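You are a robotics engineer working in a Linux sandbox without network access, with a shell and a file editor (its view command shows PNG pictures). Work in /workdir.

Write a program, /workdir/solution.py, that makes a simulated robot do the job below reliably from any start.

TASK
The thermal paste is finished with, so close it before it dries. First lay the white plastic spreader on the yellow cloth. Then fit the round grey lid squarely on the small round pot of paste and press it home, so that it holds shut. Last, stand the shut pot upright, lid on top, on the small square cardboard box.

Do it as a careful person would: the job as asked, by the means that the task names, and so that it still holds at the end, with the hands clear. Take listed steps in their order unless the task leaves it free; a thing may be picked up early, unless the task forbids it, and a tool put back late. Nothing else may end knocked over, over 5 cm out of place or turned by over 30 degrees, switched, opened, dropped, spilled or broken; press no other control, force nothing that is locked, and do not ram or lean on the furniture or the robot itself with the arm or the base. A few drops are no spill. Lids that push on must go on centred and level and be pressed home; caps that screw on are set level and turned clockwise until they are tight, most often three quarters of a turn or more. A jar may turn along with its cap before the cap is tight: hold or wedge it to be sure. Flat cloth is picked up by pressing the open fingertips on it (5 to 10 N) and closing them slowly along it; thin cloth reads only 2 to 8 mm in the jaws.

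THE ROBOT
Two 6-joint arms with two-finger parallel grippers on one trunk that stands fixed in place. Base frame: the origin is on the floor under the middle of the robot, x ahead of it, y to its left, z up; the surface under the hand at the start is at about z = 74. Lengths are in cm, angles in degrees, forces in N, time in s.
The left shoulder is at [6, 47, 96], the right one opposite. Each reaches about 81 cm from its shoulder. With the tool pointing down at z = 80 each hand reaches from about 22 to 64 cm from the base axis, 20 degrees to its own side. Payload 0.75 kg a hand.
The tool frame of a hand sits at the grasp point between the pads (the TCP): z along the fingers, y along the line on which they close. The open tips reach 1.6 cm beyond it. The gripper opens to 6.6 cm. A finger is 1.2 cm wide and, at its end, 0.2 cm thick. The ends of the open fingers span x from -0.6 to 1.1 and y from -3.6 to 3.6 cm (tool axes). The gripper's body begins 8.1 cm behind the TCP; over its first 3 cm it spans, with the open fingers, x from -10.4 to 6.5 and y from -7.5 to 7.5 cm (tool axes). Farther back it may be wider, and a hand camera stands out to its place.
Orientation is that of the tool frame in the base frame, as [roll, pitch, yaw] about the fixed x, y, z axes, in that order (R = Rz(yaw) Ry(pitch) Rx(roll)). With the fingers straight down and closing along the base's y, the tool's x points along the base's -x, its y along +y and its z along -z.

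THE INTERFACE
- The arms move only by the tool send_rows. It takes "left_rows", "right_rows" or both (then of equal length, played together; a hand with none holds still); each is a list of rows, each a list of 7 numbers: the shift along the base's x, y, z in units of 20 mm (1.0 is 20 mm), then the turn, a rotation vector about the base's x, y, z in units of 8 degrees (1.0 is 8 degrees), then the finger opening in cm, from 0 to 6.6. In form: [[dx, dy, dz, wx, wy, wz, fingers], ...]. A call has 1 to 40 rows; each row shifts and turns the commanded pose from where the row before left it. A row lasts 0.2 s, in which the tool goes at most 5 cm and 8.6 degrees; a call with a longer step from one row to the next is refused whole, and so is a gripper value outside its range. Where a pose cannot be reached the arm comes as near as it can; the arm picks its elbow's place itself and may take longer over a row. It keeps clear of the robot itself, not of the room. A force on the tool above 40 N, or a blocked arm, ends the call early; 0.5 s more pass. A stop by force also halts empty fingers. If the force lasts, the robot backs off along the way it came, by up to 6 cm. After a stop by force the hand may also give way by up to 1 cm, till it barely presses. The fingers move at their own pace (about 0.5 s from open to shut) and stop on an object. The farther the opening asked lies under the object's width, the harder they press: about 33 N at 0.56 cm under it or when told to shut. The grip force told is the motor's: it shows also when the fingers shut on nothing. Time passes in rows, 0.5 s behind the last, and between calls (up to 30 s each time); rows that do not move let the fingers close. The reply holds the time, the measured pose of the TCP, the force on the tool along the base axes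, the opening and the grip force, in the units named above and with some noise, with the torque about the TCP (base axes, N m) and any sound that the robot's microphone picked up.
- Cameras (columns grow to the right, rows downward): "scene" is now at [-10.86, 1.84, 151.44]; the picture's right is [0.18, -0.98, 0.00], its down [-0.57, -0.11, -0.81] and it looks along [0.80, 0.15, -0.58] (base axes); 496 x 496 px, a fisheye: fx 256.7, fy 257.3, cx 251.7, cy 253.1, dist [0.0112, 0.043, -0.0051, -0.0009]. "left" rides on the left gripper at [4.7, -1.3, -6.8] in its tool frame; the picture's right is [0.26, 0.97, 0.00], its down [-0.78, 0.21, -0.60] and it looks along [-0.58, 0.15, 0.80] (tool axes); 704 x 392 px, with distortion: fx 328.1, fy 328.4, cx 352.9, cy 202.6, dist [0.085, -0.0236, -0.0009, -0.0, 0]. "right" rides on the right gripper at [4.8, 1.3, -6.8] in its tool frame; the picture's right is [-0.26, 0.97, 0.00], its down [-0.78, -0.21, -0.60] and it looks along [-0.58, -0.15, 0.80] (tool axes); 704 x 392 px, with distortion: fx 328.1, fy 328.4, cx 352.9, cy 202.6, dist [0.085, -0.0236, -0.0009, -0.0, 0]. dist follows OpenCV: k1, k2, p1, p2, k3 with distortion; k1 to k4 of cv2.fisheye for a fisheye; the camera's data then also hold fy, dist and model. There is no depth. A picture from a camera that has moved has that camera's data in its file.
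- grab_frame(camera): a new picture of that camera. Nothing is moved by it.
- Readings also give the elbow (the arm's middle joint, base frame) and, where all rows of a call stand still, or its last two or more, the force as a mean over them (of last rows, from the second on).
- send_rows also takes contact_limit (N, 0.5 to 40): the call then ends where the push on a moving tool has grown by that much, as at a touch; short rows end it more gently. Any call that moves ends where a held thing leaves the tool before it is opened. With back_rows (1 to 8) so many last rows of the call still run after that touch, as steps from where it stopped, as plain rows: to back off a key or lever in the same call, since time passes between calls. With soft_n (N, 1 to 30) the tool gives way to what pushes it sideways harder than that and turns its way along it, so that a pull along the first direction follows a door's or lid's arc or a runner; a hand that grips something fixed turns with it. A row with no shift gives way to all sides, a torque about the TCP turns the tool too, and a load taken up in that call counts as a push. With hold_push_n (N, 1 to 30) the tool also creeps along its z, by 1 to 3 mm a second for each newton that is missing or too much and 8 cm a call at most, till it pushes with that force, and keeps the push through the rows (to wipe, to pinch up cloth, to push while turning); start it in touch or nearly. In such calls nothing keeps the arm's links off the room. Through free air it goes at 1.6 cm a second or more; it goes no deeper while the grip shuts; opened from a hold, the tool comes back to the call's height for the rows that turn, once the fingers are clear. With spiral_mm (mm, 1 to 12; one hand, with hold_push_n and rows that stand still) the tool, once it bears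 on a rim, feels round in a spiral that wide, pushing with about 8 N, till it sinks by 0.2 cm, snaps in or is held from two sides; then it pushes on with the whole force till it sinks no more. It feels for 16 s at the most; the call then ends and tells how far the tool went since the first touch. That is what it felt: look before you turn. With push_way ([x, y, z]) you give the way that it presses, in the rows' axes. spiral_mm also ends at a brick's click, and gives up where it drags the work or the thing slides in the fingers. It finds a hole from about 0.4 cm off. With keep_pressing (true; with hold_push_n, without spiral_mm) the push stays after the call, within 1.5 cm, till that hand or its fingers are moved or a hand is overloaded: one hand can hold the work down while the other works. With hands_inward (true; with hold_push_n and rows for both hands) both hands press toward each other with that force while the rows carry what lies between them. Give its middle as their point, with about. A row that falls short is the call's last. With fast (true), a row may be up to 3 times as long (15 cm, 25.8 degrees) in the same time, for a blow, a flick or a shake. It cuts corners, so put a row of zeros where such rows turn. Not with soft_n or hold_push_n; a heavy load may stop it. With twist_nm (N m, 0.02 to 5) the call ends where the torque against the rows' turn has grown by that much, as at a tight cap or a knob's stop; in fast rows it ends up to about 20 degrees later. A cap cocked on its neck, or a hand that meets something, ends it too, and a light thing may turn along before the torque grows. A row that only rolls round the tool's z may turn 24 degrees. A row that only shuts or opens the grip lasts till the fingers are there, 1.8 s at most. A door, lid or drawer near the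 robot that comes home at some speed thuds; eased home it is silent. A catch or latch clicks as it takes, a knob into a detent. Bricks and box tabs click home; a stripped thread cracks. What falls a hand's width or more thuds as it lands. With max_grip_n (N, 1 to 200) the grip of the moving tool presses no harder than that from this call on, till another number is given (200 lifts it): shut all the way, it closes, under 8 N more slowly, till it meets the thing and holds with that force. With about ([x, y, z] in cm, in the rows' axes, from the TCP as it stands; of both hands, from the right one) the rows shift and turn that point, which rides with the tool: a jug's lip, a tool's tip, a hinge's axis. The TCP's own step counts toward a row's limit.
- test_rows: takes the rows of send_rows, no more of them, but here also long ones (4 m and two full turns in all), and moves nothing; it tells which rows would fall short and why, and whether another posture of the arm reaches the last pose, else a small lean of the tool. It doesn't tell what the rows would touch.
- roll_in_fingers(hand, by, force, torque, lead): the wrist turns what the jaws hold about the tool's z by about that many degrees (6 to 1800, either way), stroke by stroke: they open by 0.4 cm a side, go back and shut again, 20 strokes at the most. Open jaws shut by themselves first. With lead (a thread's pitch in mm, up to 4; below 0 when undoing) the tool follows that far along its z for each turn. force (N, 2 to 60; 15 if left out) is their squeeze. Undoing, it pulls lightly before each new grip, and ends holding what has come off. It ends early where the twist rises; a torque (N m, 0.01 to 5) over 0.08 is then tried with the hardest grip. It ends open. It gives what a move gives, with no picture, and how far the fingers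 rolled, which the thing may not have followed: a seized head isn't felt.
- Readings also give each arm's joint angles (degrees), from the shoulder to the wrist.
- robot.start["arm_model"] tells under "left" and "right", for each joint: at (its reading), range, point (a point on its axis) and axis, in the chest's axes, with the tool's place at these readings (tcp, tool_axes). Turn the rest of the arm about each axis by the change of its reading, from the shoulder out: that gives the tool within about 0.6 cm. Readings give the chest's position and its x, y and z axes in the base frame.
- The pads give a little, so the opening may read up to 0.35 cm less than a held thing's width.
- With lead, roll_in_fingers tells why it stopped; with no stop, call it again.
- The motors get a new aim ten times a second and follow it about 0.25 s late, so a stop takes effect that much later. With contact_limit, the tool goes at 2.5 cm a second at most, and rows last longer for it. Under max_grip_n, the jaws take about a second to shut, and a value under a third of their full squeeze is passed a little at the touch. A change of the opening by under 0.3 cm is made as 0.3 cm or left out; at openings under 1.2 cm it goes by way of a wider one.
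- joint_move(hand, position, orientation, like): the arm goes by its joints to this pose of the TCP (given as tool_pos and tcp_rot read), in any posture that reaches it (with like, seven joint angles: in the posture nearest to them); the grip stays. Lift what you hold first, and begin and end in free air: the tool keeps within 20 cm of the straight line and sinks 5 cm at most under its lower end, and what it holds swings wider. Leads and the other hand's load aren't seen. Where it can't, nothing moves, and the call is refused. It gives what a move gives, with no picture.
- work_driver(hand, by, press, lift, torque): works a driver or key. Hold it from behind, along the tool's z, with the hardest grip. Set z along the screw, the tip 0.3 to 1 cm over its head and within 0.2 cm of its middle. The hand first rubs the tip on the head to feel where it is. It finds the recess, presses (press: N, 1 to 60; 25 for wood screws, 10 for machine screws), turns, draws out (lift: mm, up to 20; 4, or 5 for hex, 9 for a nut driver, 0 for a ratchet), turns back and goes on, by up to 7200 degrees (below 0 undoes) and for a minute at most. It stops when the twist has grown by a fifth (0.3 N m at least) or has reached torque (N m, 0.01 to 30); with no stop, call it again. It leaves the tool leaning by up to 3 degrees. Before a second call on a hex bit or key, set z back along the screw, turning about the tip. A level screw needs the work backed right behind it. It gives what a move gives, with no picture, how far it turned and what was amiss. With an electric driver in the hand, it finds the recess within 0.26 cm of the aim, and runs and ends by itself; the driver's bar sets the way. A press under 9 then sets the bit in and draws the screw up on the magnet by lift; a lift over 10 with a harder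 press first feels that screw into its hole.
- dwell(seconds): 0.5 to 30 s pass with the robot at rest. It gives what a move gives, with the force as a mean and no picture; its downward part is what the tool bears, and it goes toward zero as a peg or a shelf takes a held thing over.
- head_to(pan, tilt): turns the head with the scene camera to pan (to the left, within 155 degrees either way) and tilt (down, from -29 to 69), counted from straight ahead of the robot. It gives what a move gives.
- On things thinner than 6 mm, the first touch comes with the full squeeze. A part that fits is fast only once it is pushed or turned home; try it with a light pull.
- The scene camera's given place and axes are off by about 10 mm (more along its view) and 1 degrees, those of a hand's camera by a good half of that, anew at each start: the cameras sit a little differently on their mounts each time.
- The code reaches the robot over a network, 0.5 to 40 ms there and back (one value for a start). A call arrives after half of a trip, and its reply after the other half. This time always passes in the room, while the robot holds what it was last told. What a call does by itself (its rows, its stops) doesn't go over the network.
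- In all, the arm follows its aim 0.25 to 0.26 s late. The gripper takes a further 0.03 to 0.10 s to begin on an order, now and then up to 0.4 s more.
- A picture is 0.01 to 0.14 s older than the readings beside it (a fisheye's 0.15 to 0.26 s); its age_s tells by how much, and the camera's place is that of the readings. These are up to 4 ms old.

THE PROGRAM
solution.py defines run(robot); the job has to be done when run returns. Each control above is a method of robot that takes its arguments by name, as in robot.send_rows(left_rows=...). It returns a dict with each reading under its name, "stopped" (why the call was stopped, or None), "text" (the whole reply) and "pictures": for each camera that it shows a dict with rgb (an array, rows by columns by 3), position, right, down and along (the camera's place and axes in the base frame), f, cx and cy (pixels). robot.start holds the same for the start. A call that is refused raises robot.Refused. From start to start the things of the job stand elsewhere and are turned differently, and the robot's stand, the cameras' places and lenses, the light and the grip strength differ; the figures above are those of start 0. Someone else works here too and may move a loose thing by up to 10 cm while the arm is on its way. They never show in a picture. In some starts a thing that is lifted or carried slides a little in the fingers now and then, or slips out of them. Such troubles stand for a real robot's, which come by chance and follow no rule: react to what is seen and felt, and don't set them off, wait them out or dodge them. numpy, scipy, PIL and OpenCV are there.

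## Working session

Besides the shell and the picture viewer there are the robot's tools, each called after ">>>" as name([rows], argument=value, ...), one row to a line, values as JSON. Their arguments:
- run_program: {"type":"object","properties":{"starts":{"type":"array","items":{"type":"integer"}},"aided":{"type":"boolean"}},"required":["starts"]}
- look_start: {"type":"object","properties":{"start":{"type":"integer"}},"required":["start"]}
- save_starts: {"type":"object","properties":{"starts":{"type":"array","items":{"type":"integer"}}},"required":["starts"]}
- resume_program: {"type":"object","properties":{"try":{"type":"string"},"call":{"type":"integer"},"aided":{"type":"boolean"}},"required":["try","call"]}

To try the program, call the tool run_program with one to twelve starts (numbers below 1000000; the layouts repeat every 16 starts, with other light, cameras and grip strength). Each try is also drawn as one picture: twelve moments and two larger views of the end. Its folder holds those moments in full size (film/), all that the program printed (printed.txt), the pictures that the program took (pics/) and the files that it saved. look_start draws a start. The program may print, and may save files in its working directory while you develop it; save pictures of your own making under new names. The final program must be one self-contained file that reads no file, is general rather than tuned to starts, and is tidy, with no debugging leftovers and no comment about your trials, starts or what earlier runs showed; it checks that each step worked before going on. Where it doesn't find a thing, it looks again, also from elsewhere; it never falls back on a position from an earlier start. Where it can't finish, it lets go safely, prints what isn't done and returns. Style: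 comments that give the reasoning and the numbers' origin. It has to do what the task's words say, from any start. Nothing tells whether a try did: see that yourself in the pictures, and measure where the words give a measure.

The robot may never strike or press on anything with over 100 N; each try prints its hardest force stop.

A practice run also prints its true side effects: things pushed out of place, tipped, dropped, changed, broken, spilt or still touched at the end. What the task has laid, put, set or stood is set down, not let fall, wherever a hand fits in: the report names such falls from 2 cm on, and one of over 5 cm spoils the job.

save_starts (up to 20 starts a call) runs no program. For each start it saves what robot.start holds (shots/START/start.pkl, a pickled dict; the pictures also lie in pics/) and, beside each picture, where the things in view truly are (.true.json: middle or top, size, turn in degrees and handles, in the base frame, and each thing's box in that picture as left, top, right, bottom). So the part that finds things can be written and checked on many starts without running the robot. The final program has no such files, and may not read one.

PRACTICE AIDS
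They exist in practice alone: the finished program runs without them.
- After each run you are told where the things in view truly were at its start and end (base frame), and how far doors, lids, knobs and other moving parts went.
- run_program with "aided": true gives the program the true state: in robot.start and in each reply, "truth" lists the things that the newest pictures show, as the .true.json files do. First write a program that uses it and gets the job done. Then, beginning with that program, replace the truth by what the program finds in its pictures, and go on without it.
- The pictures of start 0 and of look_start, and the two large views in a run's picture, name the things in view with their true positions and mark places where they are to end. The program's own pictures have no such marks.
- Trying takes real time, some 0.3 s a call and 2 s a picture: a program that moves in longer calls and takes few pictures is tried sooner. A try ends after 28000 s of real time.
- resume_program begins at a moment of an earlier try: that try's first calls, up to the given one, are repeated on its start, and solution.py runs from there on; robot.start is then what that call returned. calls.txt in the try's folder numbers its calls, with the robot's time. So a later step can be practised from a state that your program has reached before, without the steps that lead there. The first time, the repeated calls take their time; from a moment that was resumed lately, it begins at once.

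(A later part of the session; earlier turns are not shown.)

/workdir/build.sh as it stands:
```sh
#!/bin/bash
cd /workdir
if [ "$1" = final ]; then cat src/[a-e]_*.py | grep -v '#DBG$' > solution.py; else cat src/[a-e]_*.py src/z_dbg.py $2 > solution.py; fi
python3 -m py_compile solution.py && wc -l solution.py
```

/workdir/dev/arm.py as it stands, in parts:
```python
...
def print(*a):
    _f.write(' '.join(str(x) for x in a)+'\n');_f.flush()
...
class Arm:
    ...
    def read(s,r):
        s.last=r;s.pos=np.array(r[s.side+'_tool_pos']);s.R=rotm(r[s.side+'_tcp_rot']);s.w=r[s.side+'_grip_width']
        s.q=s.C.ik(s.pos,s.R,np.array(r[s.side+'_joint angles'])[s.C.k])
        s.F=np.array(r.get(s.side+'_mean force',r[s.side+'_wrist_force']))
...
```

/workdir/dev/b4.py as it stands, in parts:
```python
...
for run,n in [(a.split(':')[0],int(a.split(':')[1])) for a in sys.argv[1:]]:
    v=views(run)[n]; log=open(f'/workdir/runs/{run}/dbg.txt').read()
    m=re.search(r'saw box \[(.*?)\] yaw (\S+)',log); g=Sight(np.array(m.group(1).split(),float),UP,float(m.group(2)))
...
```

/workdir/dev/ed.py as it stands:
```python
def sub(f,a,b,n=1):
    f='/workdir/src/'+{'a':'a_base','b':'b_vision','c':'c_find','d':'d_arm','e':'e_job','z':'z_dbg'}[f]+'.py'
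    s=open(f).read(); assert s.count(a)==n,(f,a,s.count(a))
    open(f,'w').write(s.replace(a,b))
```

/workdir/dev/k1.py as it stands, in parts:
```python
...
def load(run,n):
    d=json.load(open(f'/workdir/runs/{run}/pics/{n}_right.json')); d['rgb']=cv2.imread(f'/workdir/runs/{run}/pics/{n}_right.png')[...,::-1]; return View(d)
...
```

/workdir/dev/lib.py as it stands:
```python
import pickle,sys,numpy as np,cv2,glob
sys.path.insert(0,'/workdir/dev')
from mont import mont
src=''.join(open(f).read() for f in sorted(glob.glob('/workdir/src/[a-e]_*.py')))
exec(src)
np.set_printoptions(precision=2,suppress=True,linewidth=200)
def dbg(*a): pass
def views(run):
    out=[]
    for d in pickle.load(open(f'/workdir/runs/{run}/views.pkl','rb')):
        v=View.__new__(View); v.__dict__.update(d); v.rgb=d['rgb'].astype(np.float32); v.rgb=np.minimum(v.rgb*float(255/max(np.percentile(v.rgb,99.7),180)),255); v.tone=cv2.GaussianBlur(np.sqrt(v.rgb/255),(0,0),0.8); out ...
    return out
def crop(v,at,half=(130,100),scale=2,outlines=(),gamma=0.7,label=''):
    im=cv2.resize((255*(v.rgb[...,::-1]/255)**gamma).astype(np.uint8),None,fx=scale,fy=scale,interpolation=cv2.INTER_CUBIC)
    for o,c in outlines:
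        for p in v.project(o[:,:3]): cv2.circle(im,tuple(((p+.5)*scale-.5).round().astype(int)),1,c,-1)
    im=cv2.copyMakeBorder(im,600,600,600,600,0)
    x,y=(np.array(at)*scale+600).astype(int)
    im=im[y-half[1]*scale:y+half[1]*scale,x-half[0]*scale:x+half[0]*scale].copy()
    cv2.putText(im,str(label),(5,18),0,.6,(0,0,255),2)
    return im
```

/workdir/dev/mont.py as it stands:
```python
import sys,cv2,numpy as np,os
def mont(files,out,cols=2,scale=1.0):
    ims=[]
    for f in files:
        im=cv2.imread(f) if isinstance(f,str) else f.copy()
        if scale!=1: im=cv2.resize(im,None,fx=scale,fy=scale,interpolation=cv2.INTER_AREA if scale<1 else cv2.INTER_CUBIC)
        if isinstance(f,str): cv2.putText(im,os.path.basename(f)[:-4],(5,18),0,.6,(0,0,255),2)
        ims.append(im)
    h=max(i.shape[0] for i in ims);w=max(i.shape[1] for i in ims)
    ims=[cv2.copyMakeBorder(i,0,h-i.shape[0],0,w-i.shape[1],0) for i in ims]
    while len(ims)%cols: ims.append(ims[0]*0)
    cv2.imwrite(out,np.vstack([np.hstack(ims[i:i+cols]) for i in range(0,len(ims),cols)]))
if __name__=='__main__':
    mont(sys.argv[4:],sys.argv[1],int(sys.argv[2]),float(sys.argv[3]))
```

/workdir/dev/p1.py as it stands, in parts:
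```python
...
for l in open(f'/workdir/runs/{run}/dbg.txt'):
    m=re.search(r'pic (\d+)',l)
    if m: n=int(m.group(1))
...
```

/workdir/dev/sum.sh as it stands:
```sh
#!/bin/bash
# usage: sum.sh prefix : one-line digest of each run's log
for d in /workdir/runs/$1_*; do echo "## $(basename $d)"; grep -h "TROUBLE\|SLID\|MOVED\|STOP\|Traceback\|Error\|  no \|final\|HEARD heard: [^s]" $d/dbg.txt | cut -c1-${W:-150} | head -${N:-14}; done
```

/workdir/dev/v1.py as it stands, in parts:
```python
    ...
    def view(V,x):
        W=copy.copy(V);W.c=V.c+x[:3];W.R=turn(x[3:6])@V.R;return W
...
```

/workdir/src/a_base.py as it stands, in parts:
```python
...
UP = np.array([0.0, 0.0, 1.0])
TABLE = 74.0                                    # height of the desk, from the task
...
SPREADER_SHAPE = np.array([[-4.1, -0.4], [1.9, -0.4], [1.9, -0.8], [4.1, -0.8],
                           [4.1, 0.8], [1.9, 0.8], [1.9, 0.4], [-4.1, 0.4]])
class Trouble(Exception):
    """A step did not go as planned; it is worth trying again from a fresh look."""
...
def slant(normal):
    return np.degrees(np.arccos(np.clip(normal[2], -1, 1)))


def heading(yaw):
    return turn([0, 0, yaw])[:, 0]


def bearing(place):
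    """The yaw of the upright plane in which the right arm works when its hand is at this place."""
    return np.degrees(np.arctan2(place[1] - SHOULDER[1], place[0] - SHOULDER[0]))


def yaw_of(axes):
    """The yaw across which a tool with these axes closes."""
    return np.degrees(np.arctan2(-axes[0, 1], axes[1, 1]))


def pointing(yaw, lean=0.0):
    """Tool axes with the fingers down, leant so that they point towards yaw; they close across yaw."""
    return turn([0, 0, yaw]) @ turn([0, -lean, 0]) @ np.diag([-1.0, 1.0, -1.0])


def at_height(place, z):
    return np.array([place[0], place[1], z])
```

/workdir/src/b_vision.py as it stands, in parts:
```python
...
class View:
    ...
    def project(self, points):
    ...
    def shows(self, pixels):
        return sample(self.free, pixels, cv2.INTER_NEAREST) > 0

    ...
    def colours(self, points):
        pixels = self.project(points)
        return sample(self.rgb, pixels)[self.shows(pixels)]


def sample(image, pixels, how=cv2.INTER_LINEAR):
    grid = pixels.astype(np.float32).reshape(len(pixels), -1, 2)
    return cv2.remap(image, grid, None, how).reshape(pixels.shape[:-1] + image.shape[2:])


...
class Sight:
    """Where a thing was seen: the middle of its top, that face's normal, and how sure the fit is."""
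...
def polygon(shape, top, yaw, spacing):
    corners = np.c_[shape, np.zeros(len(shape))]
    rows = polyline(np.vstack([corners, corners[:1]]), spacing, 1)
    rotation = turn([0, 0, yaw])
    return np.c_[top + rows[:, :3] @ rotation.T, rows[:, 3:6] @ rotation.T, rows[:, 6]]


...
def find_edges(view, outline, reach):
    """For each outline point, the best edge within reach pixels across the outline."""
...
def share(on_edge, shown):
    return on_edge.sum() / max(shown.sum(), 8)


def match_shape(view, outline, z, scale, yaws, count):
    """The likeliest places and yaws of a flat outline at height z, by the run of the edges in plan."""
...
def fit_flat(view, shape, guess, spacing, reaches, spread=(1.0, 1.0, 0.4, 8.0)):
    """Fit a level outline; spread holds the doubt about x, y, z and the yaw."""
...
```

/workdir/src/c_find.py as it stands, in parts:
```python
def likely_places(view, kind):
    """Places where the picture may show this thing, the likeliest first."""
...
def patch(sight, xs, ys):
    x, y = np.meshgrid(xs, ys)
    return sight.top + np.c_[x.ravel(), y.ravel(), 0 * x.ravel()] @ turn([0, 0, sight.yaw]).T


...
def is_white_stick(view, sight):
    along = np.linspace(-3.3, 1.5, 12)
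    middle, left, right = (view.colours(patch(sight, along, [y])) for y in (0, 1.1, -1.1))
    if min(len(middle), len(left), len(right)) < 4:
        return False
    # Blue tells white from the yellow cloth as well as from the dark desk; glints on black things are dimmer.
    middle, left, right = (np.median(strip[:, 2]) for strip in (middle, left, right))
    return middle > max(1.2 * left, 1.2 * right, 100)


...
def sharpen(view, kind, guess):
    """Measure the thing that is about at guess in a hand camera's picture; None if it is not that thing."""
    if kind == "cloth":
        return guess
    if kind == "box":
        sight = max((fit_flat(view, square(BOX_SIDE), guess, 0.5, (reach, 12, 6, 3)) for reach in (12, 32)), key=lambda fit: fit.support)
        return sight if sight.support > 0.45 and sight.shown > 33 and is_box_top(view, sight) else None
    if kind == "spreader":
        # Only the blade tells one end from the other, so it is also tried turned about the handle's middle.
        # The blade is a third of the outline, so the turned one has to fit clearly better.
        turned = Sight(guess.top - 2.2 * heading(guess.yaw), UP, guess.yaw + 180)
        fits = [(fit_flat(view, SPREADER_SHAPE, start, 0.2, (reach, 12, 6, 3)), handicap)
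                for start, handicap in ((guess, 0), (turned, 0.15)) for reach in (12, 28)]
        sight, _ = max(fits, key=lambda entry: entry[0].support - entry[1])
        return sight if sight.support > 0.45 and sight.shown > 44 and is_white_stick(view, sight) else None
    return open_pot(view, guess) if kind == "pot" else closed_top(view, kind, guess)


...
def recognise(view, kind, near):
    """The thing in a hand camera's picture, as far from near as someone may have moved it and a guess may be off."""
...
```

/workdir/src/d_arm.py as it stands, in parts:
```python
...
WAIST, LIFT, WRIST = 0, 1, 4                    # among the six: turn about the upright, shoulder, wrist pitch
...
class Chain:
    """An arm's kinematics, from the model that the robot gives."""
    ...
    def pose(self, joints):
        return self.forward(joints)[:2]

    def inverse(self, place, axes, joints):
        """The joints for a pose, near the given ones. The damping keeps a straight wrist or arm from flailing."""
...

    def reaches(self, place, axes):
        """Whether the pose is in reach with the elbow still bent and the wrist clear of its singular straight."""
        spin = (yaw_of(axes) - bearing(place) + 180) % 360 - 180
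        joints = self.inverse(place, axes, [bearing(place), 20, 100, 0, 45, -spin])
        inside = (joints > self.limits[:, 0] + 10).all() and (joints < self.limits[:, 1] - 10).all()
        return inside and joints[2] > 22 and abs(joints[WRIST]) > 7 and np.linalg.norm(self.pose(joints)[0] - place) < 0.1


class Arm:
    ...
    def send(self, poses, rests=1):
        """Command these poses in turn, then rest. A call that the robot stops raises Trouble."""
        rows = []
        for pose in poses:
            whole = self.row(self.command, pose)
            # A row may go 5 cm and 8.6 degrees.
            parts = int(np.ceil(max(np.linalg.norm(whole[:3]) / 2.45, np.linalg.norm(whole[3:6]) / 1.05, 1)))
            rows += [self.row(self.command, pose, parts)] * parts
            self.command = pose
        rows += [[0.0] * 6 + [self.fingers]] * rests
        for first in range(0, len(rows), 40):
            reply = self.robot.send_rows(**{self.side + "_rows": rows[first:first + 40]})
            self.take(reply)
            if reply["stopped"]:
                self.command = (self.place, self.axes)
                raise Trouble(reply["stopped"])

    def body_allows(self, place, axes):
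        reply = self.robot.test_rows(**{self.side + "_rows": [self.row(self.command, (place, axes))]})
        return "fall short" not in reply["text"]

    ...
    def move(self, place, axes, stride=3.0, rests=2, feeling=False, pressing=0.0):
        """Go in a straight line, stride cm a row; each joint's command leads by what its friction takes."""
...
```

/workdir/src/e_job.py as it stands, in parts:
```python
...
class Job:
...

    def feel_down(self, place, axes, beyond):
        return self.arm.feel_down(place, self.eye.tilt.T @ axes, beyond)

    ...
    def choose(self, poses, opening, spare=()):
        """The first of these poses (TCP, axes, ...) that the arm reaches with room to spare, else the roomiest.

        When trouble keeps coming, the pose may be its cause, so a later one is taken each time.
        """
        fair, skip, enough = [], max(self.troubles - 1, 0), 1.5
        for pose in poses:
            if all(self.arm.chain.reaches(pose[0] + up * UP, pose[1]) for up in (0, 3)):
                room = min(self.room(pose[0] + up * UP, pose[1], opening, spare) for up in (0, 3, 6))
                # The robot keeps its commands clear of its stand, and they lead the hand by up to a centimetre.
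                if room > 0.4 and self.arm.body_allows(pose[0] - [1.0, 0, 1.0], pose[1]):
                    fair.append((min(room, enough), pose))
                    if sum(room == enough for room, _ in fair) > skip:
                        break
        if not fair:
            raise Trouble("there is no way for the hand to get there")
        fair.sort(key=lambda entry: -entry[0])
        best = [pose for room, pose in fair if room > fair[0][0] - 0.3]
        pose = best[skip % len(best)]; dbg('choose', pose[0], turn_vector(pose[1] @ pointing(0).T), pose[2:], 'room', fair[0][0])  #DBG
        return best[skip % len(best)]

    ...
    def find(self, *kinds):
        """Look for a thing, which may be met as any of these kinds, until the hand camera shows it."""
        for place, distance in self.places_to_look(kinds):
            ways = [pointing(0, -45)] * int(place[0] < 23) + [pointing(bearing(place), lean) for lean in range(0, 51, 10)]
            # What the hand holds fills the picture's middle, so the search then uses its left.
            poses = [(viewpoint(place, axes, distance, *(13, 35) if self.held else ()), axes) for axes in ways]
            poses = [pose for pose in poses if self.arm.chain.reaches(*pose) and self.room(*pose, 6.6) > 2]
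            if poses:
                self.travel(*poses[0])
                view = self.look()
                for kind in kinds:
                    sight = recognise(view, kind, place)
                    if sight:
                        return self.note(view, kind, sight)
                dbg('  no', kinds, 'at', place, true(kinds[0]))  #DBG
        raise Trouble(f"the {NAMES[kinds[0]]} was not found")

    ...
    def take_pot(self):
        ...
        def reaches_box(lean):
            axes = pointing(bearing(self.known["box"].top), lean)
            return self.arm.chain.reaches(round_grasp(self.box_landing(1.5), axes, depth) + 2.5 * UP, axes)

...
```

```bash
cd /workdir && grep -n "" runs/026_start78/calls.txt | awk '$2>139 && $2<156' | tr '\n' ';'; ls runs/026_start78; grep "pic" runs/026_start78/dbg.txt | awk '$1>118 && $1<165' | tr '\n' ';'; cd dev; python3 - <<'EOF'
from lib import *
V=views('026_start78')
s=pickle.load(open('/workdir/shots/14/start.pkl','rb')); ch=Chain(s,'right'); print(ch.limits)
for i,v in enumerate(V):
    if 74<v.t<165 and hasattr(v,'tcp'): 
        print(i,round(v.t),v.tcp,'yaw %.0f'%yaw_of(v.tool),'z',v.tool[:,2], ch.inverse(v.tcp,v.tool,[bearing(v.tcp),20,100,0,45,0]).round(0))
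EOF
```

```text
91:91 141.1 s send_rows;92:92 141.1 s grab_frame;93:93 143.4 s send_rows;94:94 143.4 s grab_frame;95:95 145.5 s send_rows;96:96 145.6 s grab_frame;97:97 147.3 s send_rows;98:98 147.3 s grab_frame;99:99 149.1 s send_rows;100:100 149.1 s grab_frame;101:101 152.4 s send_rows;102:102 153.7 s send_rows;103:103 155.0 s send_rows;calls.txt
dbg.txt
film
film.png
pics
printed.txt
solution.py
views.pkl
  119   pic 16;  128   pic 17;  131   pic 18;  135   pic 19;  141   pic 20;  143   pic 21;  146   pic 22;  147   pic 23;  149   pic 24;  161   pic 25;  164   pic 26;[[-175.  175.]
 [-104.   70.]
 [   2.  178.]
 [-175.  175.]
 [-105.  126.]
 [-175.  175.]]
3 76 [ 49.22 -36.89  82.88] yaw 12 z [ 0.5   0.11 -0.86] [ 13.  17. 122.  -2.   9.   3.]
4 78 [ 49.34 -35.58  94.41] yaw 13 z [ 0.   -0.01 -1.  ] [15. 20. 85. -1. 75.  2.]
6 88 [ 47.96 -37.3   81.62] yaw 12 z [ 0.48  0.1  -0.87] [ 13.  18. 124.  -5.   9.   6.]
7 90 [ 49.04 -38.48  80.8 ] yaw 10 z [ 0.53  0.1  -0.84] [ 11.  20. 125. -15.   2.  16.]
8 94 [ 42.05 -36.49  96.56] yaw 13 z [-0.1   0.01 -0.99] [15.  9. 97.  2. 80.  2.]
9 97 [ 42.64 -24.14  96.57] yaw 27 z [-0.1  -0.03 -0.99] [31. 20. 81.  1. 85.  4.]
10 100 [ 25.85 -32.2   97.81] yaw 30 z [-0.07 -0.03 -1.  ] [ 36. -16. 123.   1.  77.   6.]
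11 103 [ 28.23 -19.23  97.06] yaw 48 z [-0.04 -0.06 -1.  ] [ 51.   5. 102.  -0.  78.   3.]
12 106 [42.56 -9.74 97.04] yaw 44 z [-0.06 -0.05 -1.  ] [45. 40. 47.  1. 98.  1.]
13 110 [ 28.57 -26.93  96.27] yaw -1 z [-0.73  0.03 -0.68] [ 28.  18.  98.  23. 106.  26.]
14 112 [ 29.58 -15.84  96.08] yaw -3 z [-0.72  0.05 -0.69] [ 38.  30.  78.  31. 107.  40.]
15 117 [29.95 -3.33 97.34] yaw 60 z [-0.01 -0.05 -1.  ] [62. 32. 61. -1. 90.  2.]
16 119 [ 25.52 -11.5   97.33] yaw 72 z [ 0.02 -0.06 -1.  ] [62. 12. 91. -3. 79. -9.]
17 128 [ 47.33 -37.75  84.21] yaw 15 z [ 0.47  0.1  -0.88] [ 13.  13. 125.  -3.  14.  -0.]
18 131 [ 48.19 -37.16  95.39] yaw 14 z [-0.05 -0.03 -1.  ] [14. 19. 85. -1. 79. -0.]
20 141 [ 47.28 -36.67  83.18] yaw 14 z [ 0.47  0.11 -0.88] [ 14.  15. 125.  -2.  12.   2.]
21 143 [ 51.04 -39.7   82.14] yaw 9 z [ 0.65  0.09 -0.76] [ 10.  20. 126.  13.  -7. -13.]
22 146 [ 50.13 -39.66  82.67] yaw 10 z [ 0.6   0.09 -0.79] [ 10.  18. 126.  30.  -2. -30.]
23 147 [ 50.13 -39.68  82.68] yaw 9 z [ 0.6   0.09 -0.79] [ 10.  18. 126.  31.  -2. -31.]
24 149 [ 50.13 -39.69  82.71] yaw 9 z [ 0.6   0.09 -0.79] [ 10.  18. 126.  32.  -2. -32.]
25 161 [ 49.45 -36.69  82.54] yaw 12 z [ 0.51  0.12 -0.85] [ 13.  18. 122.  -1.   8.   3.]
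26 164 [ 50.62 -36.59  95.  ] yaw 11 z [ 0.03 -0.05 -1.  ] [15. 21. 82. -4. 76.  4.]
```

```bash
cd /workdir && cat > dev/g1.py <<'EOF'

def run(robot):
    job = Job(robot); arm = job.arm
    f = open('g.txt', 'w')
    take = arm.take
    def take2(reply):
        take(reply); f.write(reply['text'][:900] + '\n  cmd %s joints %s\n-----\n' % (arm.command[0], arm.joints))
    arm.take = take2
    f.write('%s\n' % robot.start['right_joint angles'])
    arm.move(np.array([50.0, -39, 87]), arm.axes, stride=1.5)
    arm.move(np.array([42.0, -36.5, 96.5]), pointing(13))
    arm.send([(arm.command[0] + UP, arm.command[1])])
    f.close()
EOF
./build.sh dev dev/g1.py
```

```text
1483 solution.py
```

>>> resume_program(try="runs/026_start78", call=94, aided=true)

```text
start 78: the program ran to its end; ended at 147 s after 3 calls; force stops 0; side effects: none; picture: runs/027_start78/film.png
truly, at the start (base frame, cm): paste spreader middle [26.8, -11.5, 74.2], turned -75.0 degrees; yellow lint-free cloth middle [30.5, 3.7, 74.1], its own corners [[22.3, -4.6, 74.1], [37.7, -4.5, 74.1], [38.2, 11.0, 74.1], [22.8, 10.9, 74.1]], 100% lying open; pot of thermal paste middle [25.9, -20.6, 74.9], turned 122.0 degrees; boxed cooler middle [56.4, -28.3, 78.5], turned 148.0 degrees; lid of the paste pot middle [36.0, -29.0, 74.3], turned 0.0 degrees; yellow-tagged hard disk middle [48.8, 7.5, 75.3], turned 90.0 degrees; network card middle [47.2, -49.9, 75.1], turned 0.0 degrees; white-tagged hard disk middle [48.8, 19.5, 75.3], turned 90.0 degrees; usb stick middle [56.0, -13.0, 74.4], turned 0.0 degrees; dusting brush middle [61.0, -51.7, 74.6], turned 90.0 degrees; eight gigabyte memory module middle [45.0, -65.0, 74.4], turned 0.0 degrees; green antistatic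 mat top [56.0, -53.0, 74.2], turned 0.0 degrees; monitor power button middle [82.2, -38.0, 85.4], slid to -0.0 (shut 0.0, open 0.2); test monitor middle [83.8, -19.5, 93.2], turned 0.0 degrees; bottle of cleaning alcohol middle [64.0, 28.0, 85.2], turned 0.0 degrees
truly, at the end (base frame, cm): yellow lint-free cloth middle [30.5, 3.7, 74.1], its own corners [[22.3, -4.6, 74.1], [37.7, -4.5, 74.1], [38.2, 11.0, 74.1], [22.8, 10.9, 74.1]], 100% lying open; pot of thermal paste middle [25.9, -20.6, 74.9], turned 122.0 degrees; boxed cooler middle [56.4, -28.3, 78.5], turned 148.0 degrees; network card middle [47.2, -49.9, 75.1], turned 0.0 degrees; lid of the paste pot middle [36.0, -29.0, 74.3], turned 0.0 degrees; dusting brush middle [61.0, -51.7, 74.6], turned 90.0 degrees; green antistatic mat top [56.0, -53.0, 74.2], turned 0.0 degrees; usb stick middle [56.0, -13.0, 74.4], turned 0.0 degrees; eight gigabyte memory module middle [45.0, -65.0, 74.4], turned 0.0 degrees; blue video plug middle [78.5, -49.0, 74.9], turned 95.0 degrees; monitor power button middle [82.2, -38.0, 85.4], slid to -0.0 (shut 0.0, open 0.2); video lead middle [79.8, -46.9, 75.2]; bottle of cleaning alcohol trigger middle [60.9, 28.0, 92.0], turned to -0.0 degrees (shut 0.0, open 20.0); case screw middle [44.0, 51.9, 74.8], turned 0.0 degrees; case screw middle [44.0, 54.2, 74.8], turned 51.0 degrees; case screw middle [46.0, 52.1, 74.8], turned 17.0 degrees
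truly, parts that move: monitor power button slides from 0 (shut) to 2 (open) mm: -0 at the start, -0 to -0 on the way, -0 at the end; bottle of cleaning alcohol trigger turns from 0 (shut) to 20 (open) degrees: -0 at the start, -0 to -0 on the way, -0 at the end
```

```bash
cd /workdir && grep -v "^left\|chest\|head" runs/027_start78/g.txt | cut -c1-330
```

```text
[9.9, 20.1, 0.0, 126.1, 12.8, -7.0, -12.9]
clock: 145.2
right_tool_pos: [49.63, -39.53, 84.9]
right_tcp_rot: [-178.8, 39.8, -170.2]
right_wrist_force: [12.2, 2.8, -7.7]
right_moment: [-0.14, -0.13, -0.02]
right_grip_width: 6.58
right_gripper_force: 0.1
right_joint angles: [10.5, 13.6, 0.0, 127.9, 53.3, -2.1, -52.8]
right_elbow: [18.59, -44.72, 123.79]
right hand out of reach, approached as far as the arm can: row 4 (row 4: the arm can't take that pose from this posture; short by 1.1 cm and 1.0 degrees)
right joints allow a turn about the tool's z of: [270.0, -120.0]
  cmd [ 49.83 -39.03  87.56] joints [ 10.48  13.6  127.99  50.85  -2.11 -50.36]
-----
clock: 145.9
right_tool_pos: [49.6, -39.44, 84.98]
right_tcp_rot: [-179.1, 39.8, -170.7]
right_wrist_force: [13.1, 0.9, -8.3]
right_moment: [-0.04, -0.05, 0.06]
right_grip_width: 6.58
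right_gripper_force: 0.0
right_joint angles: [10.6, 13.5, 0.0, 127.9, 56.9, -2.1, -55.9]
right_elbow: [18.61, -44.6, 123.79]
right hand out of reach, approached as far as the arm can: row 1 (row 1: the arm can't take that pose from this posture; short by 1.7 cm and 5.0 degrees)
right joints allow a turn about the tool's z of: [290.0, -120.0]
  cmd [ 42.03 -35.31  96.35] joints [ 10.66  13.45 127.99  56.57  -2.12 -55.56]
-----
clock: 146.6
right_tool_pos: [49.62, -39.51, 85.33]
right_tcp_rot: [-178.8, 40.0, -170.4]
right_wrist_force: [14.3, 3.2, -7.8]
right_moment: [-0.17, -0.12, -0.05]
right_grip_width: 6.58
right_gripper_force: 0.1
right_joint angles: [10.6, 13.0, 0.0, 128.0, 64.3, -2.0, -63.5]
right_elbow: [18.31, -44.7, 123.9]
right hand out of reach, approached as far as the arm can: row 1 (row 1: the arm can't take that pose from this posture; short by 0.8 cm and 0.0 degrees)
right joints allow a turn about the tool's z of: [300.0, -110.0]
  cmd [ 42.03 -35.31  97.35] joints [ 10.6   12.9  127.99  65.97  -2.02 -65.24]
-----
```

```bash
cd /workdir/dev && python3 - <<'EOF'
from lib import *
import os
s=pickle.load(open('/workdir/shots/14/start.pkl','rb')); ch=Chain(s,'right')
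out=[]
for run in sorted(os.listdir('/workdir/runs')):
    if not run.startswith(('019','020','021','022')) or not os.path.exists(f'/workdir/runs/{run}/views.pkl'): continue
    r=[]
    for i,d in enumerate(pickle.load(open(f'/workdir/runs/{run}/views.pkl','rb'))):
        if 'tcp' in d:
            spin=(yaw_of(d['tool'])-bearing(d['tcp'])+180)%360-180
            j=ch.inverse(d['tcp'],d['tool'],[bearing(d['tcp']),20,100,0,45,-spin]); r.append((round(j[4]),i,d['tcp'].round(0).tolist(),round(slant(-d['tool'][:,2]))))
    out.append((min(r),run))
for o in sorted(out)[:14]: print(o)
for p in ([36,-34],[36,-29],[41,-34],[33.4,-27.5],[28,-34],[26,-30],[24,-35],[46,-29]):
    print(p,[round(ch.inverse(at_height(p,z),pointing(bearing(p),l),[bearing(p),20,100,0,45,0])[4]) for z in (75.8,80) for l in (0,5,10,15,25)])
EOF
```

```text
((-8, 10, [52.0, -39.0, 80.0], 40), '022_start78')
((11, 7, [31.0, -0.0, 81.0], 34), '020_start32')
((11, 12, [36.0, -34.0, 77.0], 15), '022_start96')
((11, 12, [36.0, -33.0, 77.0], 15), '021_start48')
((11, 12, [36.0, -33.0, 77.0], 15), '022_start64')
((12, 12, [36.0, -33.0, 77.0], 15), '022_start80')
((12, 23, [38.0, -26.0, 78.0], 20), '020_start41')
((13, 12, [36.0, -30.0, 77.0], 15), '022_start63')
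((13, 12, [36.0, -29.0, 77.0], 16), '022_start79')
((13, 12, [37.0, -29.0, 77.0], 16), '019_start31')
((13, 23, [34.0, -21.0, 79.0], 20), '020_start42')
((14, 12, [36.0, -30.0, 77.0], 15), '021_start47')
((14, 12, [36.0, -29.0, 77.0], 14), '019_start30')
((14, 12, [36.0, -29.0, 77.0], 15), '022_start62')
[36, -34] [31, 24, 17, 9, -7, 39, 32, 25, 18, 2]
[36, -29] [34, 27, 20, 12, -5, 41, 34, 27, 20, 5]
[41, -34] [37, 30, 22, 15, -2, 44, 37, 30, 22, 7]
[33.4, -27.5] [33, 25, 18, 10, -6, 40, 33, 26, 19, 3]
[28, -34] [23, 16, 9, 1, -17, 33, 27, 20, 13, -3]
[26, -30] [24, 17, 9, 1, -16, 33, 27, 20, 13, -3]
[24, -35] [19, 12, 4, -4, -24, 30, 24, 18, 10, -6]
[46, -29] [46, 38, 31, 23, 7, 51, 44, 37, 29, 14]
```

```bash
cd /workdir/dev && python3 - <<'EOF'
from ed import sub
sub('d','''        """Whether the pose is in reach with the elbow still bent and the wrist clear of its singular straight."""''',
'''        """Whether the pose is in reach with the elbow still bent and the wrist still bent downwards.

        The robot does not take the wrist through its singular straight, so all poses keep to one side of it.
        """''')
sub('d','''        return inside and joints[2] > 22 and abs(joints[WRIST]) > 7 and np.linalg.norm(self.pose(joints)[0] - place) < 0.1''',
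'''        bent = joints[2] > 22 and joints[WRIST] * np.cos(np.radians(joints[WRIST - 1])) > 7
        return inside and bent and np.linalg.norm(self.pose(joints)[0] - place) < 0.1''')
sub('d','''        """Command these poses in turn, then rest. A call that the robot stops raises Trouble."""''','''        """Command these poses in turn, then rest. A call that the robot stops or cuts short raises Trouble."""''')
sub('d','''            if reply["stopped"]:
                self.command = (self.place, self.axes)
                raise Trouble(reply["stopped"])''','''            if reply["stopped"] or "out of reach" in reply["text"]:
                dbg('SHORT', [l for l in reply['text'].splitlines() if 'out of reach' in l], self.place, self.command[0])  #DBG
                self.command = (self.place, self.axes)
                raise Trouble("the arm was stopped" if reply["stopped"] else "the arm fell short")''')
sub('e','''    def feel_down(self, place, axes, beyond):
''','''    def reaches(self, place, axes):
        return self.arm.chain.reaches(place, self.eye.tilt.T @ axes)

    def feel_down(self, place, axes, beyond):
''')
import re
s=open('/workdir/src/e_job.py').read()
s=s.replace('self.arm.chain.reaches(p','self.reaches(p').replace('self.arm.chain.reaches(*','self.reaches(*').replace('self.arm.chain.reaches(r','self.reaches(r').replace('return self.reaches(place, self.eye','return self.arm.chain.reaches(place, self.eye')
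s=s.replace('self.arm.body_allows(pose[0] - [1.0, 0, 1.0], pose[1])','self.arm.body_allows(pose[0] - [1.0, 0, 1.0], self.eye.tilt.T @ pose[1])')
open('/workdir/src/e_job.py','w').write(s)
EOF
grep -n "reaches" ../src/e_job.py; sed -i 's/STOP\\|/STOP\\|SHORT\\|/' sum.sh; cat > s1.py <<'EOF'
from lib import *
V=views('026_start78')
v=V[14]
print([(g.top,g.yaw,round(g.support,2)) for g in match_shape(v, polygon(SPREADER_SHAPE, np.zeros(3), 0, 0.25), TABLE + 0.3, 6, range(0, 360, 8), 8)])
print(likely_places(v,'spreader'))
s=Sight(np.array([17,-11.9,74.3]),UP,-71.); o=polygon(SPREADER_SHAPE,s.top,s.yaw,0.2)
cv2.imwrite('/workdir/pics/m.png',crop(v,(352,196),(352,196),2,[(o,(0,0,255))]))
EOF
python3 s1.py
```

```text
6:# The robot's stand reaches over the desk to x = 18. It keeps the TCP beyond x = 19 if the fingers point back at it
74:    def reaches(self, place, axes):
75:        return self.arm.chain.reaches(place, self.eye.tilt.T @ axes)
116:        """The first of these poses (TCP, axes, ...) that the arm reaches with room to spare, else the roomiest.
122:            if all(self.reaches(pose[0] + up * UP, pose[1]) for up in (0, 3)):
197:            poses = [pose for pose in poses if self.reaches(*pose) and self.room(*pose, 6.6) > 2]
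342:        leans = [lean for lean, (place, axes) in landings.items() if self.reaches(place + 3 * UP, axes)]
551:        def reaches_box(lean):
553:            return self.reaches(round_grasp(self.box_landing(1.5), axes, depth) + 2.5 * UP, axes)
556:        least = next((lean for lean in range(0, 45, 5) if reaches_box(lean)), 45)
[(array([ 16.5, -10. ,  74.3]), 288, np.float32(0.69)), (array([ 15.5 , -34.33,  74.3 ]), 88, np.float32(0.67)), (array([16.33,  0.5 , 74.3 ]), 88, np.float32(0.67)), (array([ 15.67, -25.33,  74.3 ]), 88, np.float32(0.67)), (array([ 15.83, -13.67,  74.3 ]), 272, np.float32(0.67)), (array([16.33, -2.17, 74.3 ]), 88, np.float32(0.67)), (array([ 15.83, -18.67,  74.3 ]), 88, np.float32(0.67)), (array([ 15.83, -16.17,  74.3 ]), 88, np.float32(0.66))]
[]
```

View /workdir/pics/m.png

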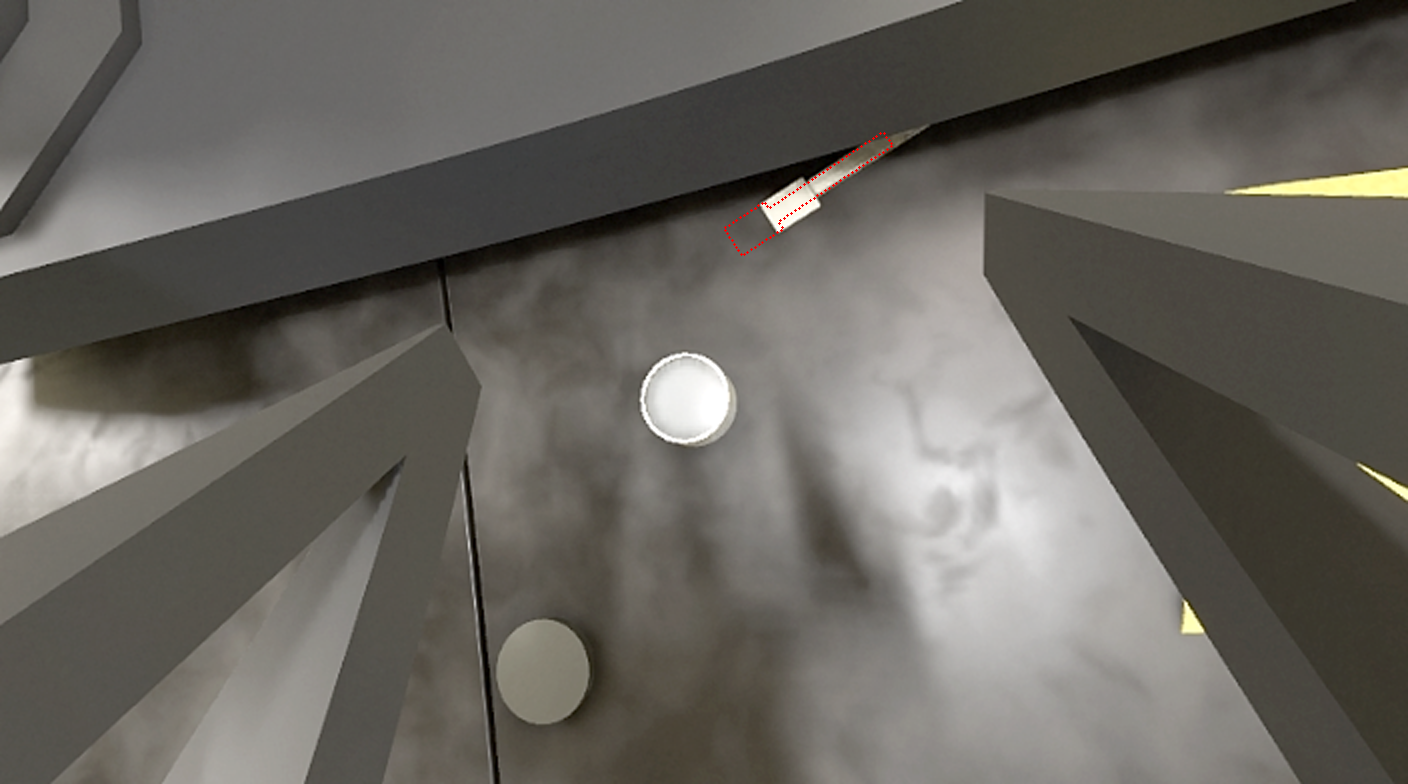

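```bash
cd /workdir/dev && python3 - <<'EOF'
from ed import sub
sub('c','''    # Blue tells white from the yellow cloth as well as from the dark desk; glints on black things are dimmer.
    middle, left, right = (np.median(strip[:, 2]) for strip in (middle, left, right))
    return middle > max(1.2 * left, 1.2 * right, 100)''','''    # Blue tells white from the yellow cloth as well as from the dark desk.
    middle, left, right = (np.median(strip[:, 2]) for strip in (middle, left, right))
    return middle > 1.2 * max(left, right)''')
sub('c','range(0, 360, 8), 8)','range(0, 360, 8), 30)')
EOF
cat > s1.py <<'EOF'
from lib import *
V=views('026_start78')
for i,v in enumerate(V):
    if v.fisheye:
        print(i,'scene',[(g.top,g.yaw,round(g.support,2)) for g in likely_places(v,'spreader')][:3]); continue
    if i>24: break
    L=likely_places(v,'spreader'); 
    r=[sharpen(v,'spreader',g) for g in L[:6]]
    print(i,len(L),[(k,s.top.round(1),round(s.yaw),round(s.support,2)) for k,s in enumerate(r) if s])
EOF
python3 s1.py
```

```text
0 scene [(array([ 56.83, -35.83,  74.3 ]), 144, np.float32(0.68)), (array([ 60.83, -38.33,  74.3 ]), 328, np.float32(0.67)), (array([ 59.  , -37.17,  74.3 ]), 328, np.float32(0.62))]
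1 1 [(0, array([66.5, 25.5, 74.4]), -4, np.float64(0.53))]
2 11 [(0, array([ 80.9, -12.3,  73.9]), 264, np.float64(0.67)), (1, array([ 80. , -23.4,  73.8]), 85, np.float64(0.67)), (2, array([ 80.7, -16.8,  73.7]), 265, np.float64(0.65)), (3, array([ 80.1, -19.5,  74. ]), 265, np.float64(0.65)), (4, array([ 80.6, -15.2,  74. ]), 265, np.float64(0.65)), (5, array([ 77.1, -38.8,  74.9]), 182, np.float64(0.53))]
3 7 [(1, array([ 79.1, -42.4,  74.8]), 177, np.float64(0.51))]
4 8 [(0, array([ 81.5, -24.4,  74.1]), 263, np.float64(0.7)), (1, array([ 81.7, -21.3,  74.2]), 262, np.float64(0.72)), (2, array([ 82.8, -12.1,  74.2]), 263, np.float64(0.72)), (3, array([ 82.3, -17.1,  74.2]), 263, np.float64(0.69)), (4, array([ 82.7, -14.3,  74.1]), 263, np.float64(0.66)), (5, array([ 79.6, -40.2,  74.6]), 354, np.float64(0.51))]
5 scene [(array([ 56.83, -35.83,  74.3 ]), 144, np.float32(0.67)), (array([ 60.83, -38.33,  74.3 ]), 328, np.float32(0.67)), (array([ 59.  , -37.17,  74.3 ]), 328, np.float32(0.61))]
6 6 [(1, array([ 78.4, -42.5,  75. ]), 175, np.float64(0.47)), (2, array([ 81.1, -27.7,  74.3]), 19, np.float64(0.5)), (3, array([ 78.5, -27.8,  74.8]), 8, np.float64(0.46))]
7 7 [(0, array([ 75.5, -42.5,  75.6]), 352, np.float64(0.49)), (1, array([ 67. , -32.3,  74. ]), 14, np.float64(0.62)), (2, array([ 78.3, -42.5,  74.9]), 176, np.float64(0.47))]
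8 14 [(0, array([ 81.6, -24.6,  74.1]), 262, np.float64(0.72)), (2, array([ 83.2, -12. ,  74.1]), 83, np.float64(0.74)), (3, array([ 81.9, -21.2,  74.2]), 262, np.float64(0.67)), (4, array([ 82.3, -18.3,  74.2]), 263, np.float64(0.68)), (5, array([ 82.6, -16.1,  74.2]), 263, np.float64(0.67))]
9 6 [(0, array([ 79.9, -14. ,  74.3]), 262, np.float64(0.73)), (1, array([ 79. , -24.7,  74.1]), 264, np.float64(0.68)), (2, array([ 79.5, -17.8,  74.2]), 262, np.float64(0.72)), (3, array([ 79.4, -20.3,  74.2]), 262, np.float64(0.68)), (5, array([ 80.3, -13. ,  74.1]), 84, np.float64(0.71))]
10 4 [(0, array([ 74.9, -40.4,  74.6]), 541, np.float64(0.53)), (1, array([ 74.9, -40.4,  74.6]), 181, np.float64(0.52)), (3, array([ 54.5, -33.6,  74.4]), 150, np.float64(0.52))]
11 0 []
12 1 [(0, array([73.4, 14.7, 74.1]), 82, np.float64(0.56))]
13 1 []
14 0 []
15 5 [(0, array([80.7, 17.2, 74. ]), 85, np.float64(0.67)), (1, array([71.5, 12.9, 74.2]), 80, np.float64(0.62)), (2, array([72.3, 19.2, 73.9]), 86, np.float64(0.69)), (3, array([80.8, 17.3, 74. ]), 445, np.float64(0.66)), (4, array([65.8, 25.9, 74.3]), -4, np.float64(0.59))]
16 1 [(0, array([72.7, 19. , 74.1]), 266, np.float64(0.76))]
17 4 [(0, array([ 81.7, -42.8,  74.8]), 351, np.float64(0.46)), (1, array([ 77.8, -42.3,  75.1]), 176, np.float64(0.54))]
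18 9 [(0, array([ 81.6, -24.2,  74.1]), 263, np.float64(0.67)), (1, array([ 82.2, -18.4,  74.2]), 263, np.float64(0.7)), (2, array([ 82.1, -20.6,  74. ]), 263, np.float64(0.7)), (3, array([ 83. , -11.5,  74.2]), 83, np.float64(0.78)), (4, array([ 82.6, -15.5,  74.1]), 263, np.float64(0.7)), (5, array([ 55.1, -32.9,  74.8]), 144, np.float64(0.69))]
19 scene [(array([ 56.83, -35.67,  74.3 ]), 144, np.float32(0.67)), (array([ 60.83, -38.33,  74.3 ]), 328, np.float32(0.67)), (array([ 59.  , -37.17,  74.3 ]), 328, np.float32(0.61))]
20 5 [(1, array([ 78.7, -42.5,  74.9]), 176, np.float64(0.55))]
21 6 [(1, array([ 79.6, -43.5,  75. ]), 175, np.float64(0.48)), (3, array([ 83.8, -43.9,  74.6]), 353, np.float64(0.55))]
22 5 [(0, array([ 80. , -43.4,  75. ]), 535, np.float64(0.54)), (1, array([ 80.1, -43.4,  74.9]), 175, np.float64(0.53)), (2, array([ 83.6, -43.9,  74.7]), 350, np.float64(0.47)), (3, array([ 75. , -43.1,  74.6]), 179, np.float64(0.49))]
23 6 [(5, array([ 74.5, -43.1,  74.8]), 179, np.float64(0.48))]
24 6 []
```

```bash
cd /workdir/dev && cat > s2.py <<'EOF'
from lib import *
import re,os
def feats(v,s):
    o=polygon(SPREADER_SHAPE,s.top,s.yaw,0.2); loc=polygon(SPREADER_SHAPE,np.zeros(3),0,0.2)
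    where,outward,found,shown=find_edges(v,o,3)
    on=found&shown&(abs(((v.project(o[:,:3])-where)*outward).sum(1))<0.9)
    blade=loc[:,0]>1.85; cross=abs(loc[:,3])<.5
    along=np.linspace(-3.6,3.6,16)
    px=[v.project(patch(s,along,[y])) for y in (0,1.2,-1.2)]
    b=[sample(v.rgb,p)[:,2] for p in px]; sh=np.all([v.shows(p) for p in px],0)
    white=share((b[0]>1.2*np.maximum(b[1],b[2]))&sh,sh)
    pw=[v.project(patch(s,np.linspace(2.3,3.7,4),[y,-y])) for y in (0.5,1.2)]
    bw=[sample(v.rgb,p)[:,2] for p in pw]; sw=np.all([v.shows(p) for p in pw],0)
    wing=((bw[0]>1.2*bw[1])&sw).sum()/max(sw.sum(),1)
    return np.array([share(on,shown),share(on&blade,shown&blade),(shown&blade).sum(),share(on&cross,shown&cross),white,wing,sw.sum(),np.linalg.norm(s.top-v.place)])
T=[]
for run in sorted(os.listdir('/workdir/runs')):
    if not run.startswith(('019','020','021','022')) or not os.path.exists(f'/workdir/runs/{run}/views.pkl'): continue
    V=None
    for l in open(f'/workdir/runs/{run}/dbg.txt'):
        m=re.search(r'pic (\d+)',l)
        if m: n=int(m[1])
        m=re.search(r'saw spreader \[(.*?)\] yaw (\S+) .* s (\S+) .*Tspr',l)
        if m:
            V=V or views(run); v=V[n]; s=Sight(np.array(m[1].split(),float),UP,float(m[2]))
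            s=fit_flat(v,SPREADER_SHAPE,s,0.2,(3,3))
            T.append(feats(v,s))
T=np.array(T); print(len(T)); print('sup blade nblade cross white wing nw dist'); print(np.percentile(T,[0,2,10,50],axis=0))
print(T[np.argsort(T[:,1])[:5]])
V=views('026_start78'); F=[]
for v in V[1:25]:
    if v.fisheye: continue
    for g in likely_places(v,'spreader')[:6]:
        s=sharpen(v,'spreader',g)
        if s: F.append(feats(v,s))
F=np.array(F); print(len(F)); print(np.percentile(F,[50,90,98,100],axis=0)); print(F[np.argsort(-F[:,1])[:5]])
g=Sight(np.array([16.5,-10,74.3]),UP,288.); print(feats(V[14],g)); s=fit_flat(V[14],SPREADER_SHAPE,g,0.2,(12,12,6,3)); print(s,feats(V[14],s))
EOF
python3 s2.py
```

```text
165
sup blade nblade cross white wing nw dist
[[ 0.63  0.    0.    0.25  0.56  0.    0.    9.2 ]
 [ 0.67  0.    0.    0.44  0.75  0.    0.    9.45]
 [ 0.8   0.15  4.4   0.5   1.    0.    0.   10.38]
 [ 0.93  0.93 34.    0.88  1.    1.    8.   14.16]]
[[ 1.    0.    0.    0.5   1.    0.    0.   11.82]
 [ 1.    0.    0.    0.5   1.    0.    0.   13.11]
 [ 0.98  0.    0.    0.5   1.    0.    0.   12.74]
 [ 1.    0.    0.    0.5   1.    0.    0.    9.33]
 [ 0.91  0.    6.    0.5   1.    0.    0.   13.29]]
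56
[[ 0.65  0.29 34.    0.38  0.94  0.5   8.   49.77]
 [ 0.71  0.62 34.    0.62  1.    1.    8.   59.82]
 [ 0.76  0.71 34.    0.74  1.    1.    8.   65.17]
 [ 0.77  0.85 34.    0.81  1.    1.    8.   66.34]]
[[ 0.49  0.85 34.    0.62  0.5   1.    8.   41.85]
 [ 0.45  0.71 34.    0.31  0.44  0.75  8.   39.25]
 [ 0.5   0.71 34.    0.62  0.81  0.88  8.   34.02]
 [ 0.51  0.65 34.    0.56  0.69  0.5   8.   42.9 ]
 [ 0.57  0.62 34.    0.38  0.75  0.62  8.   51.64]]
[ 0.45  0.68 34.    0.75  0.62  1.    8.   32.48]
Sight(top=array([ 16.81, -10.08,  75.06]), normal=array([0., 0., 1.]), yaw=np.float64(287.597418348456), support=np.float64(0.673469387755102), shown=np.int64(98)) [ 0.65  1.   34.    0.75  0.62  1.    8.   31.67]
```

```bash
cd /workdir/dev && python3 - <<'EOF'
from ed import sub
sub('c','''    along = np.linspace(-3.3, 1.5, 12)
    middle, left, right = (view.colours(patch(sight, along, [y])) for y in (0, 1.1, -1.1))
    if min(len(middle), len(left), len(right)) < 4:
        return False
    # Blue tells white from the yellow cloth as well as from the dark desk.
    middle, left, right = (np.median(strip[:, 2]) for strip in (middle, left, right))
    return middle > 1.2 * max(left, right)''','''    """It has more blue than what lies on either side, be that the yellow cloth or the dark desk."""
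    pixels = view.project(patch(sight, np.linspace(-3.6, 3.6, 16), [0, 1.2, -1.2])).reshape(3, -1, 2)
    middle, left, right = sample(view.rgb, pixels)[..., 2]
    shown = view.shows(pixels).all(0)
    return share((middle > 1.2 * np.maximum(left, right)) & shown, shown) > 0.5''')
sub('c','''        return sight if sight.support > 0.45 and sight.shown > 44 and is_white_stick(view, sight) else None
''','''        # Any bright line fits the handle, so the blade has to fit by itself, unless it is hidden.
        blade = fit_flat(view, SPREADER_SHAPE[1:7], sight, 0.2, (3,), (0.03, 0.03, 0.03, 0.5))
        fits = sight.support > 0.55 and sight.shown > 44 and (blade.support > 0.6 or blade.shown < 30)
        return sight if fits and is_white_stick(view, sight) else None
''')
EOF
cat > s3.py <<'EOF'
from lib import *
import re,os
bad=0;n_=0;nsc=0
for run in sorted(os.listdir('/workdir/runs')):
    if not run.startswith(('018','019','020','021','022')) or not os.path.exists(f'/workdir/runs/{run}/views.pkl'): continue
    V=None; first=True
    for l in open(f'/workdir/runs/{run}/dbg.txt'):
        m=re.search(r'pic (\d+)',l)
        if m: n=int(m[1])
        m=re.search(r'saw spreader \[(.*?)\] yaw (\S+) .* s (\S+) .*Tspr',l)
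        if m:
            V=V or views(run); v=V[n]; s=Sight(np.array(m[1].split(),float),UP,float(m[2]))
            if first:
                L=likely_places(V[0],'spreader'); nsc+=1
                if not L or np.linalg.norm((L[0].top-s.top)[:2])>4: print('scene',run,s.top,[g.top for g in L[:2]])
                r=recognise(v,'spreader',s.top); first=False
            else: r=sharpen(v,'spreader',Sight(s.top+[.2,-.2,0],UP,s.yaw+2))
            n_+=1
            if not r or np.linalg.norm((r.top-s.top)[:2])>.5: bad+=1; print(run,n,s.top,m[3],r)
print(bad,n_,nsc)
V=views('026_start78')
for i,v in enumerate(V):
    if v.fisheye or i>30: continue
    L=likely_places(v,'spreader'); 
    r=[sharpen(v,'spreader',g) for g in L[:6]]
    if any(r): print(i,len(L),[(k,s.top.round(1),round(s.yaw),round(s.support,2)) for k,s in enumerate(r) if s])
EOF
python3 s3.py
```

```text
019_start28 5 [35.6  -9.83 74.75] 0.87 None
019_start29 5 [ 37.53 -21.02  75.02] 0.87 Sight(top=array([ 38.  , -21.21,  74.8 ]), normal=array([0., 0., 1.]), yaw=np.float64(163.15381668912457), support=np.float64(0.8472222222222222), shown=np.int64(72))
019_start31 4 [ 30.14 -20.55  75.01] 0.63 Sight(top=array([ 29.34, -20.51,  75.08]), normal=array([0., 0., 1.]), yaw=np.float64(538.2228862242596), support=np.float64(0.9830508474576272), shown=np.int64(59))
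020_start36 7 [29.58  5.62 74.23] 0.66 None
020_start39 4 [ 31.01 -11.49  74.38] 0.88 Sight(top=array([ 31.57, -11.85,  73.83]), normal=array([0., 0., 1.]), yaw=np.float64(331.8669593261648), support=np.float64(0.8877551020408163), shown=np.int64(98))
020_start39 5 [ 31.25 -11.45  74.51] 0.78 Sight(top=array([ 31.72, -11.76,  74.06]), normal=array([0., 0., 1.]), yaw=np.float64(331.7739504445897), support=np.float64(0.6326530612244898), shown=np.int64(98))
021_start48 5 [ 23.84 -14.64  74.44] 0.79 None
022_start64 5 [ 23.8  -15.01  74.58] 0.84 None
022_start78 3 [ 26.44 -10.81  74.87] 0.83 None
022_start80 5 [ 23.98 -14.44  74.46] 0.85 None
022_start96 5 [ 24.17 -14.81  74.59] 0.76 None
11 175 41
12 1 [(0, array([73.4, 14.7, 74.1]), 82, np.float64(0.56))]
14 1 [(0, array([ 16.8, -10.1,  75.1]), 288, np.float64(0.68))]
15 5 [(1, array([71.5, 12.9, 74.2]), 80, np.float64(0.62))]
16 1 [(0, array([72.7, 19. , 74.1]), 266, np.float64(0.76))]
```

```bash
cd /workdir/dev && cat > s4.py <<'EOF'
from lib import *
import re
ims=[]
for run,n in (('019_start28',5),('020_start36',7),('021_start48',5),('022_start78',3),('020_start39',5),('022_start96',5)):
    v=views(run)[n]; k=None
    for l in open(f'/workdir/runs/{run}/dbg.txt'):
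        m=re.search(r'pic (\d+)',l)
        if m: k=int(m[1])
        m=re.search(r'saw spreader \[(.*?)\] yaw (\S+) ',l)
        if m and k==n: s=Sight(np.array(m[1].split(),float),UP,float(m[2]))
    s=fit_flat(v,SPREADER_SHAPE,s,0.2,(12,6,3))
    b=fit_flat(v, SPREADER_SHAPE[1:7], s, 0.2, (3,), (0.03, 0.03, 0.03, 0.5))
    print(run,s.support,b.support,b.shown,is_white_stick(v,s))
    ims.append(crop(v,v.project(s.top+1.5*heading(s.yaw)),(120,100),2,[(polygon(SPREADER_SHAPE,s.top,s.yaw,0.2),(0,0,255))],label=run))
cv2.imwrite('/workdir/pics/m.png',np.vstack([np.hstack(ims[:3]),np.hstack(ims[3:])]))
EOF
python3 s4.py
```

```text
019_start28 0.8651685393258427 0.5526315789473685 38 True
020_start36 0.0 0.0 38 True
021_start48 0.8021978021978022 0.7368421052631579 38 True
022_start78 0.8163265306122449 0.5 38 True
020_start39 0.7755102040816326 0.8157894736842105 38 True
022_start96 0.7525773195876289 0.5 38 True
```

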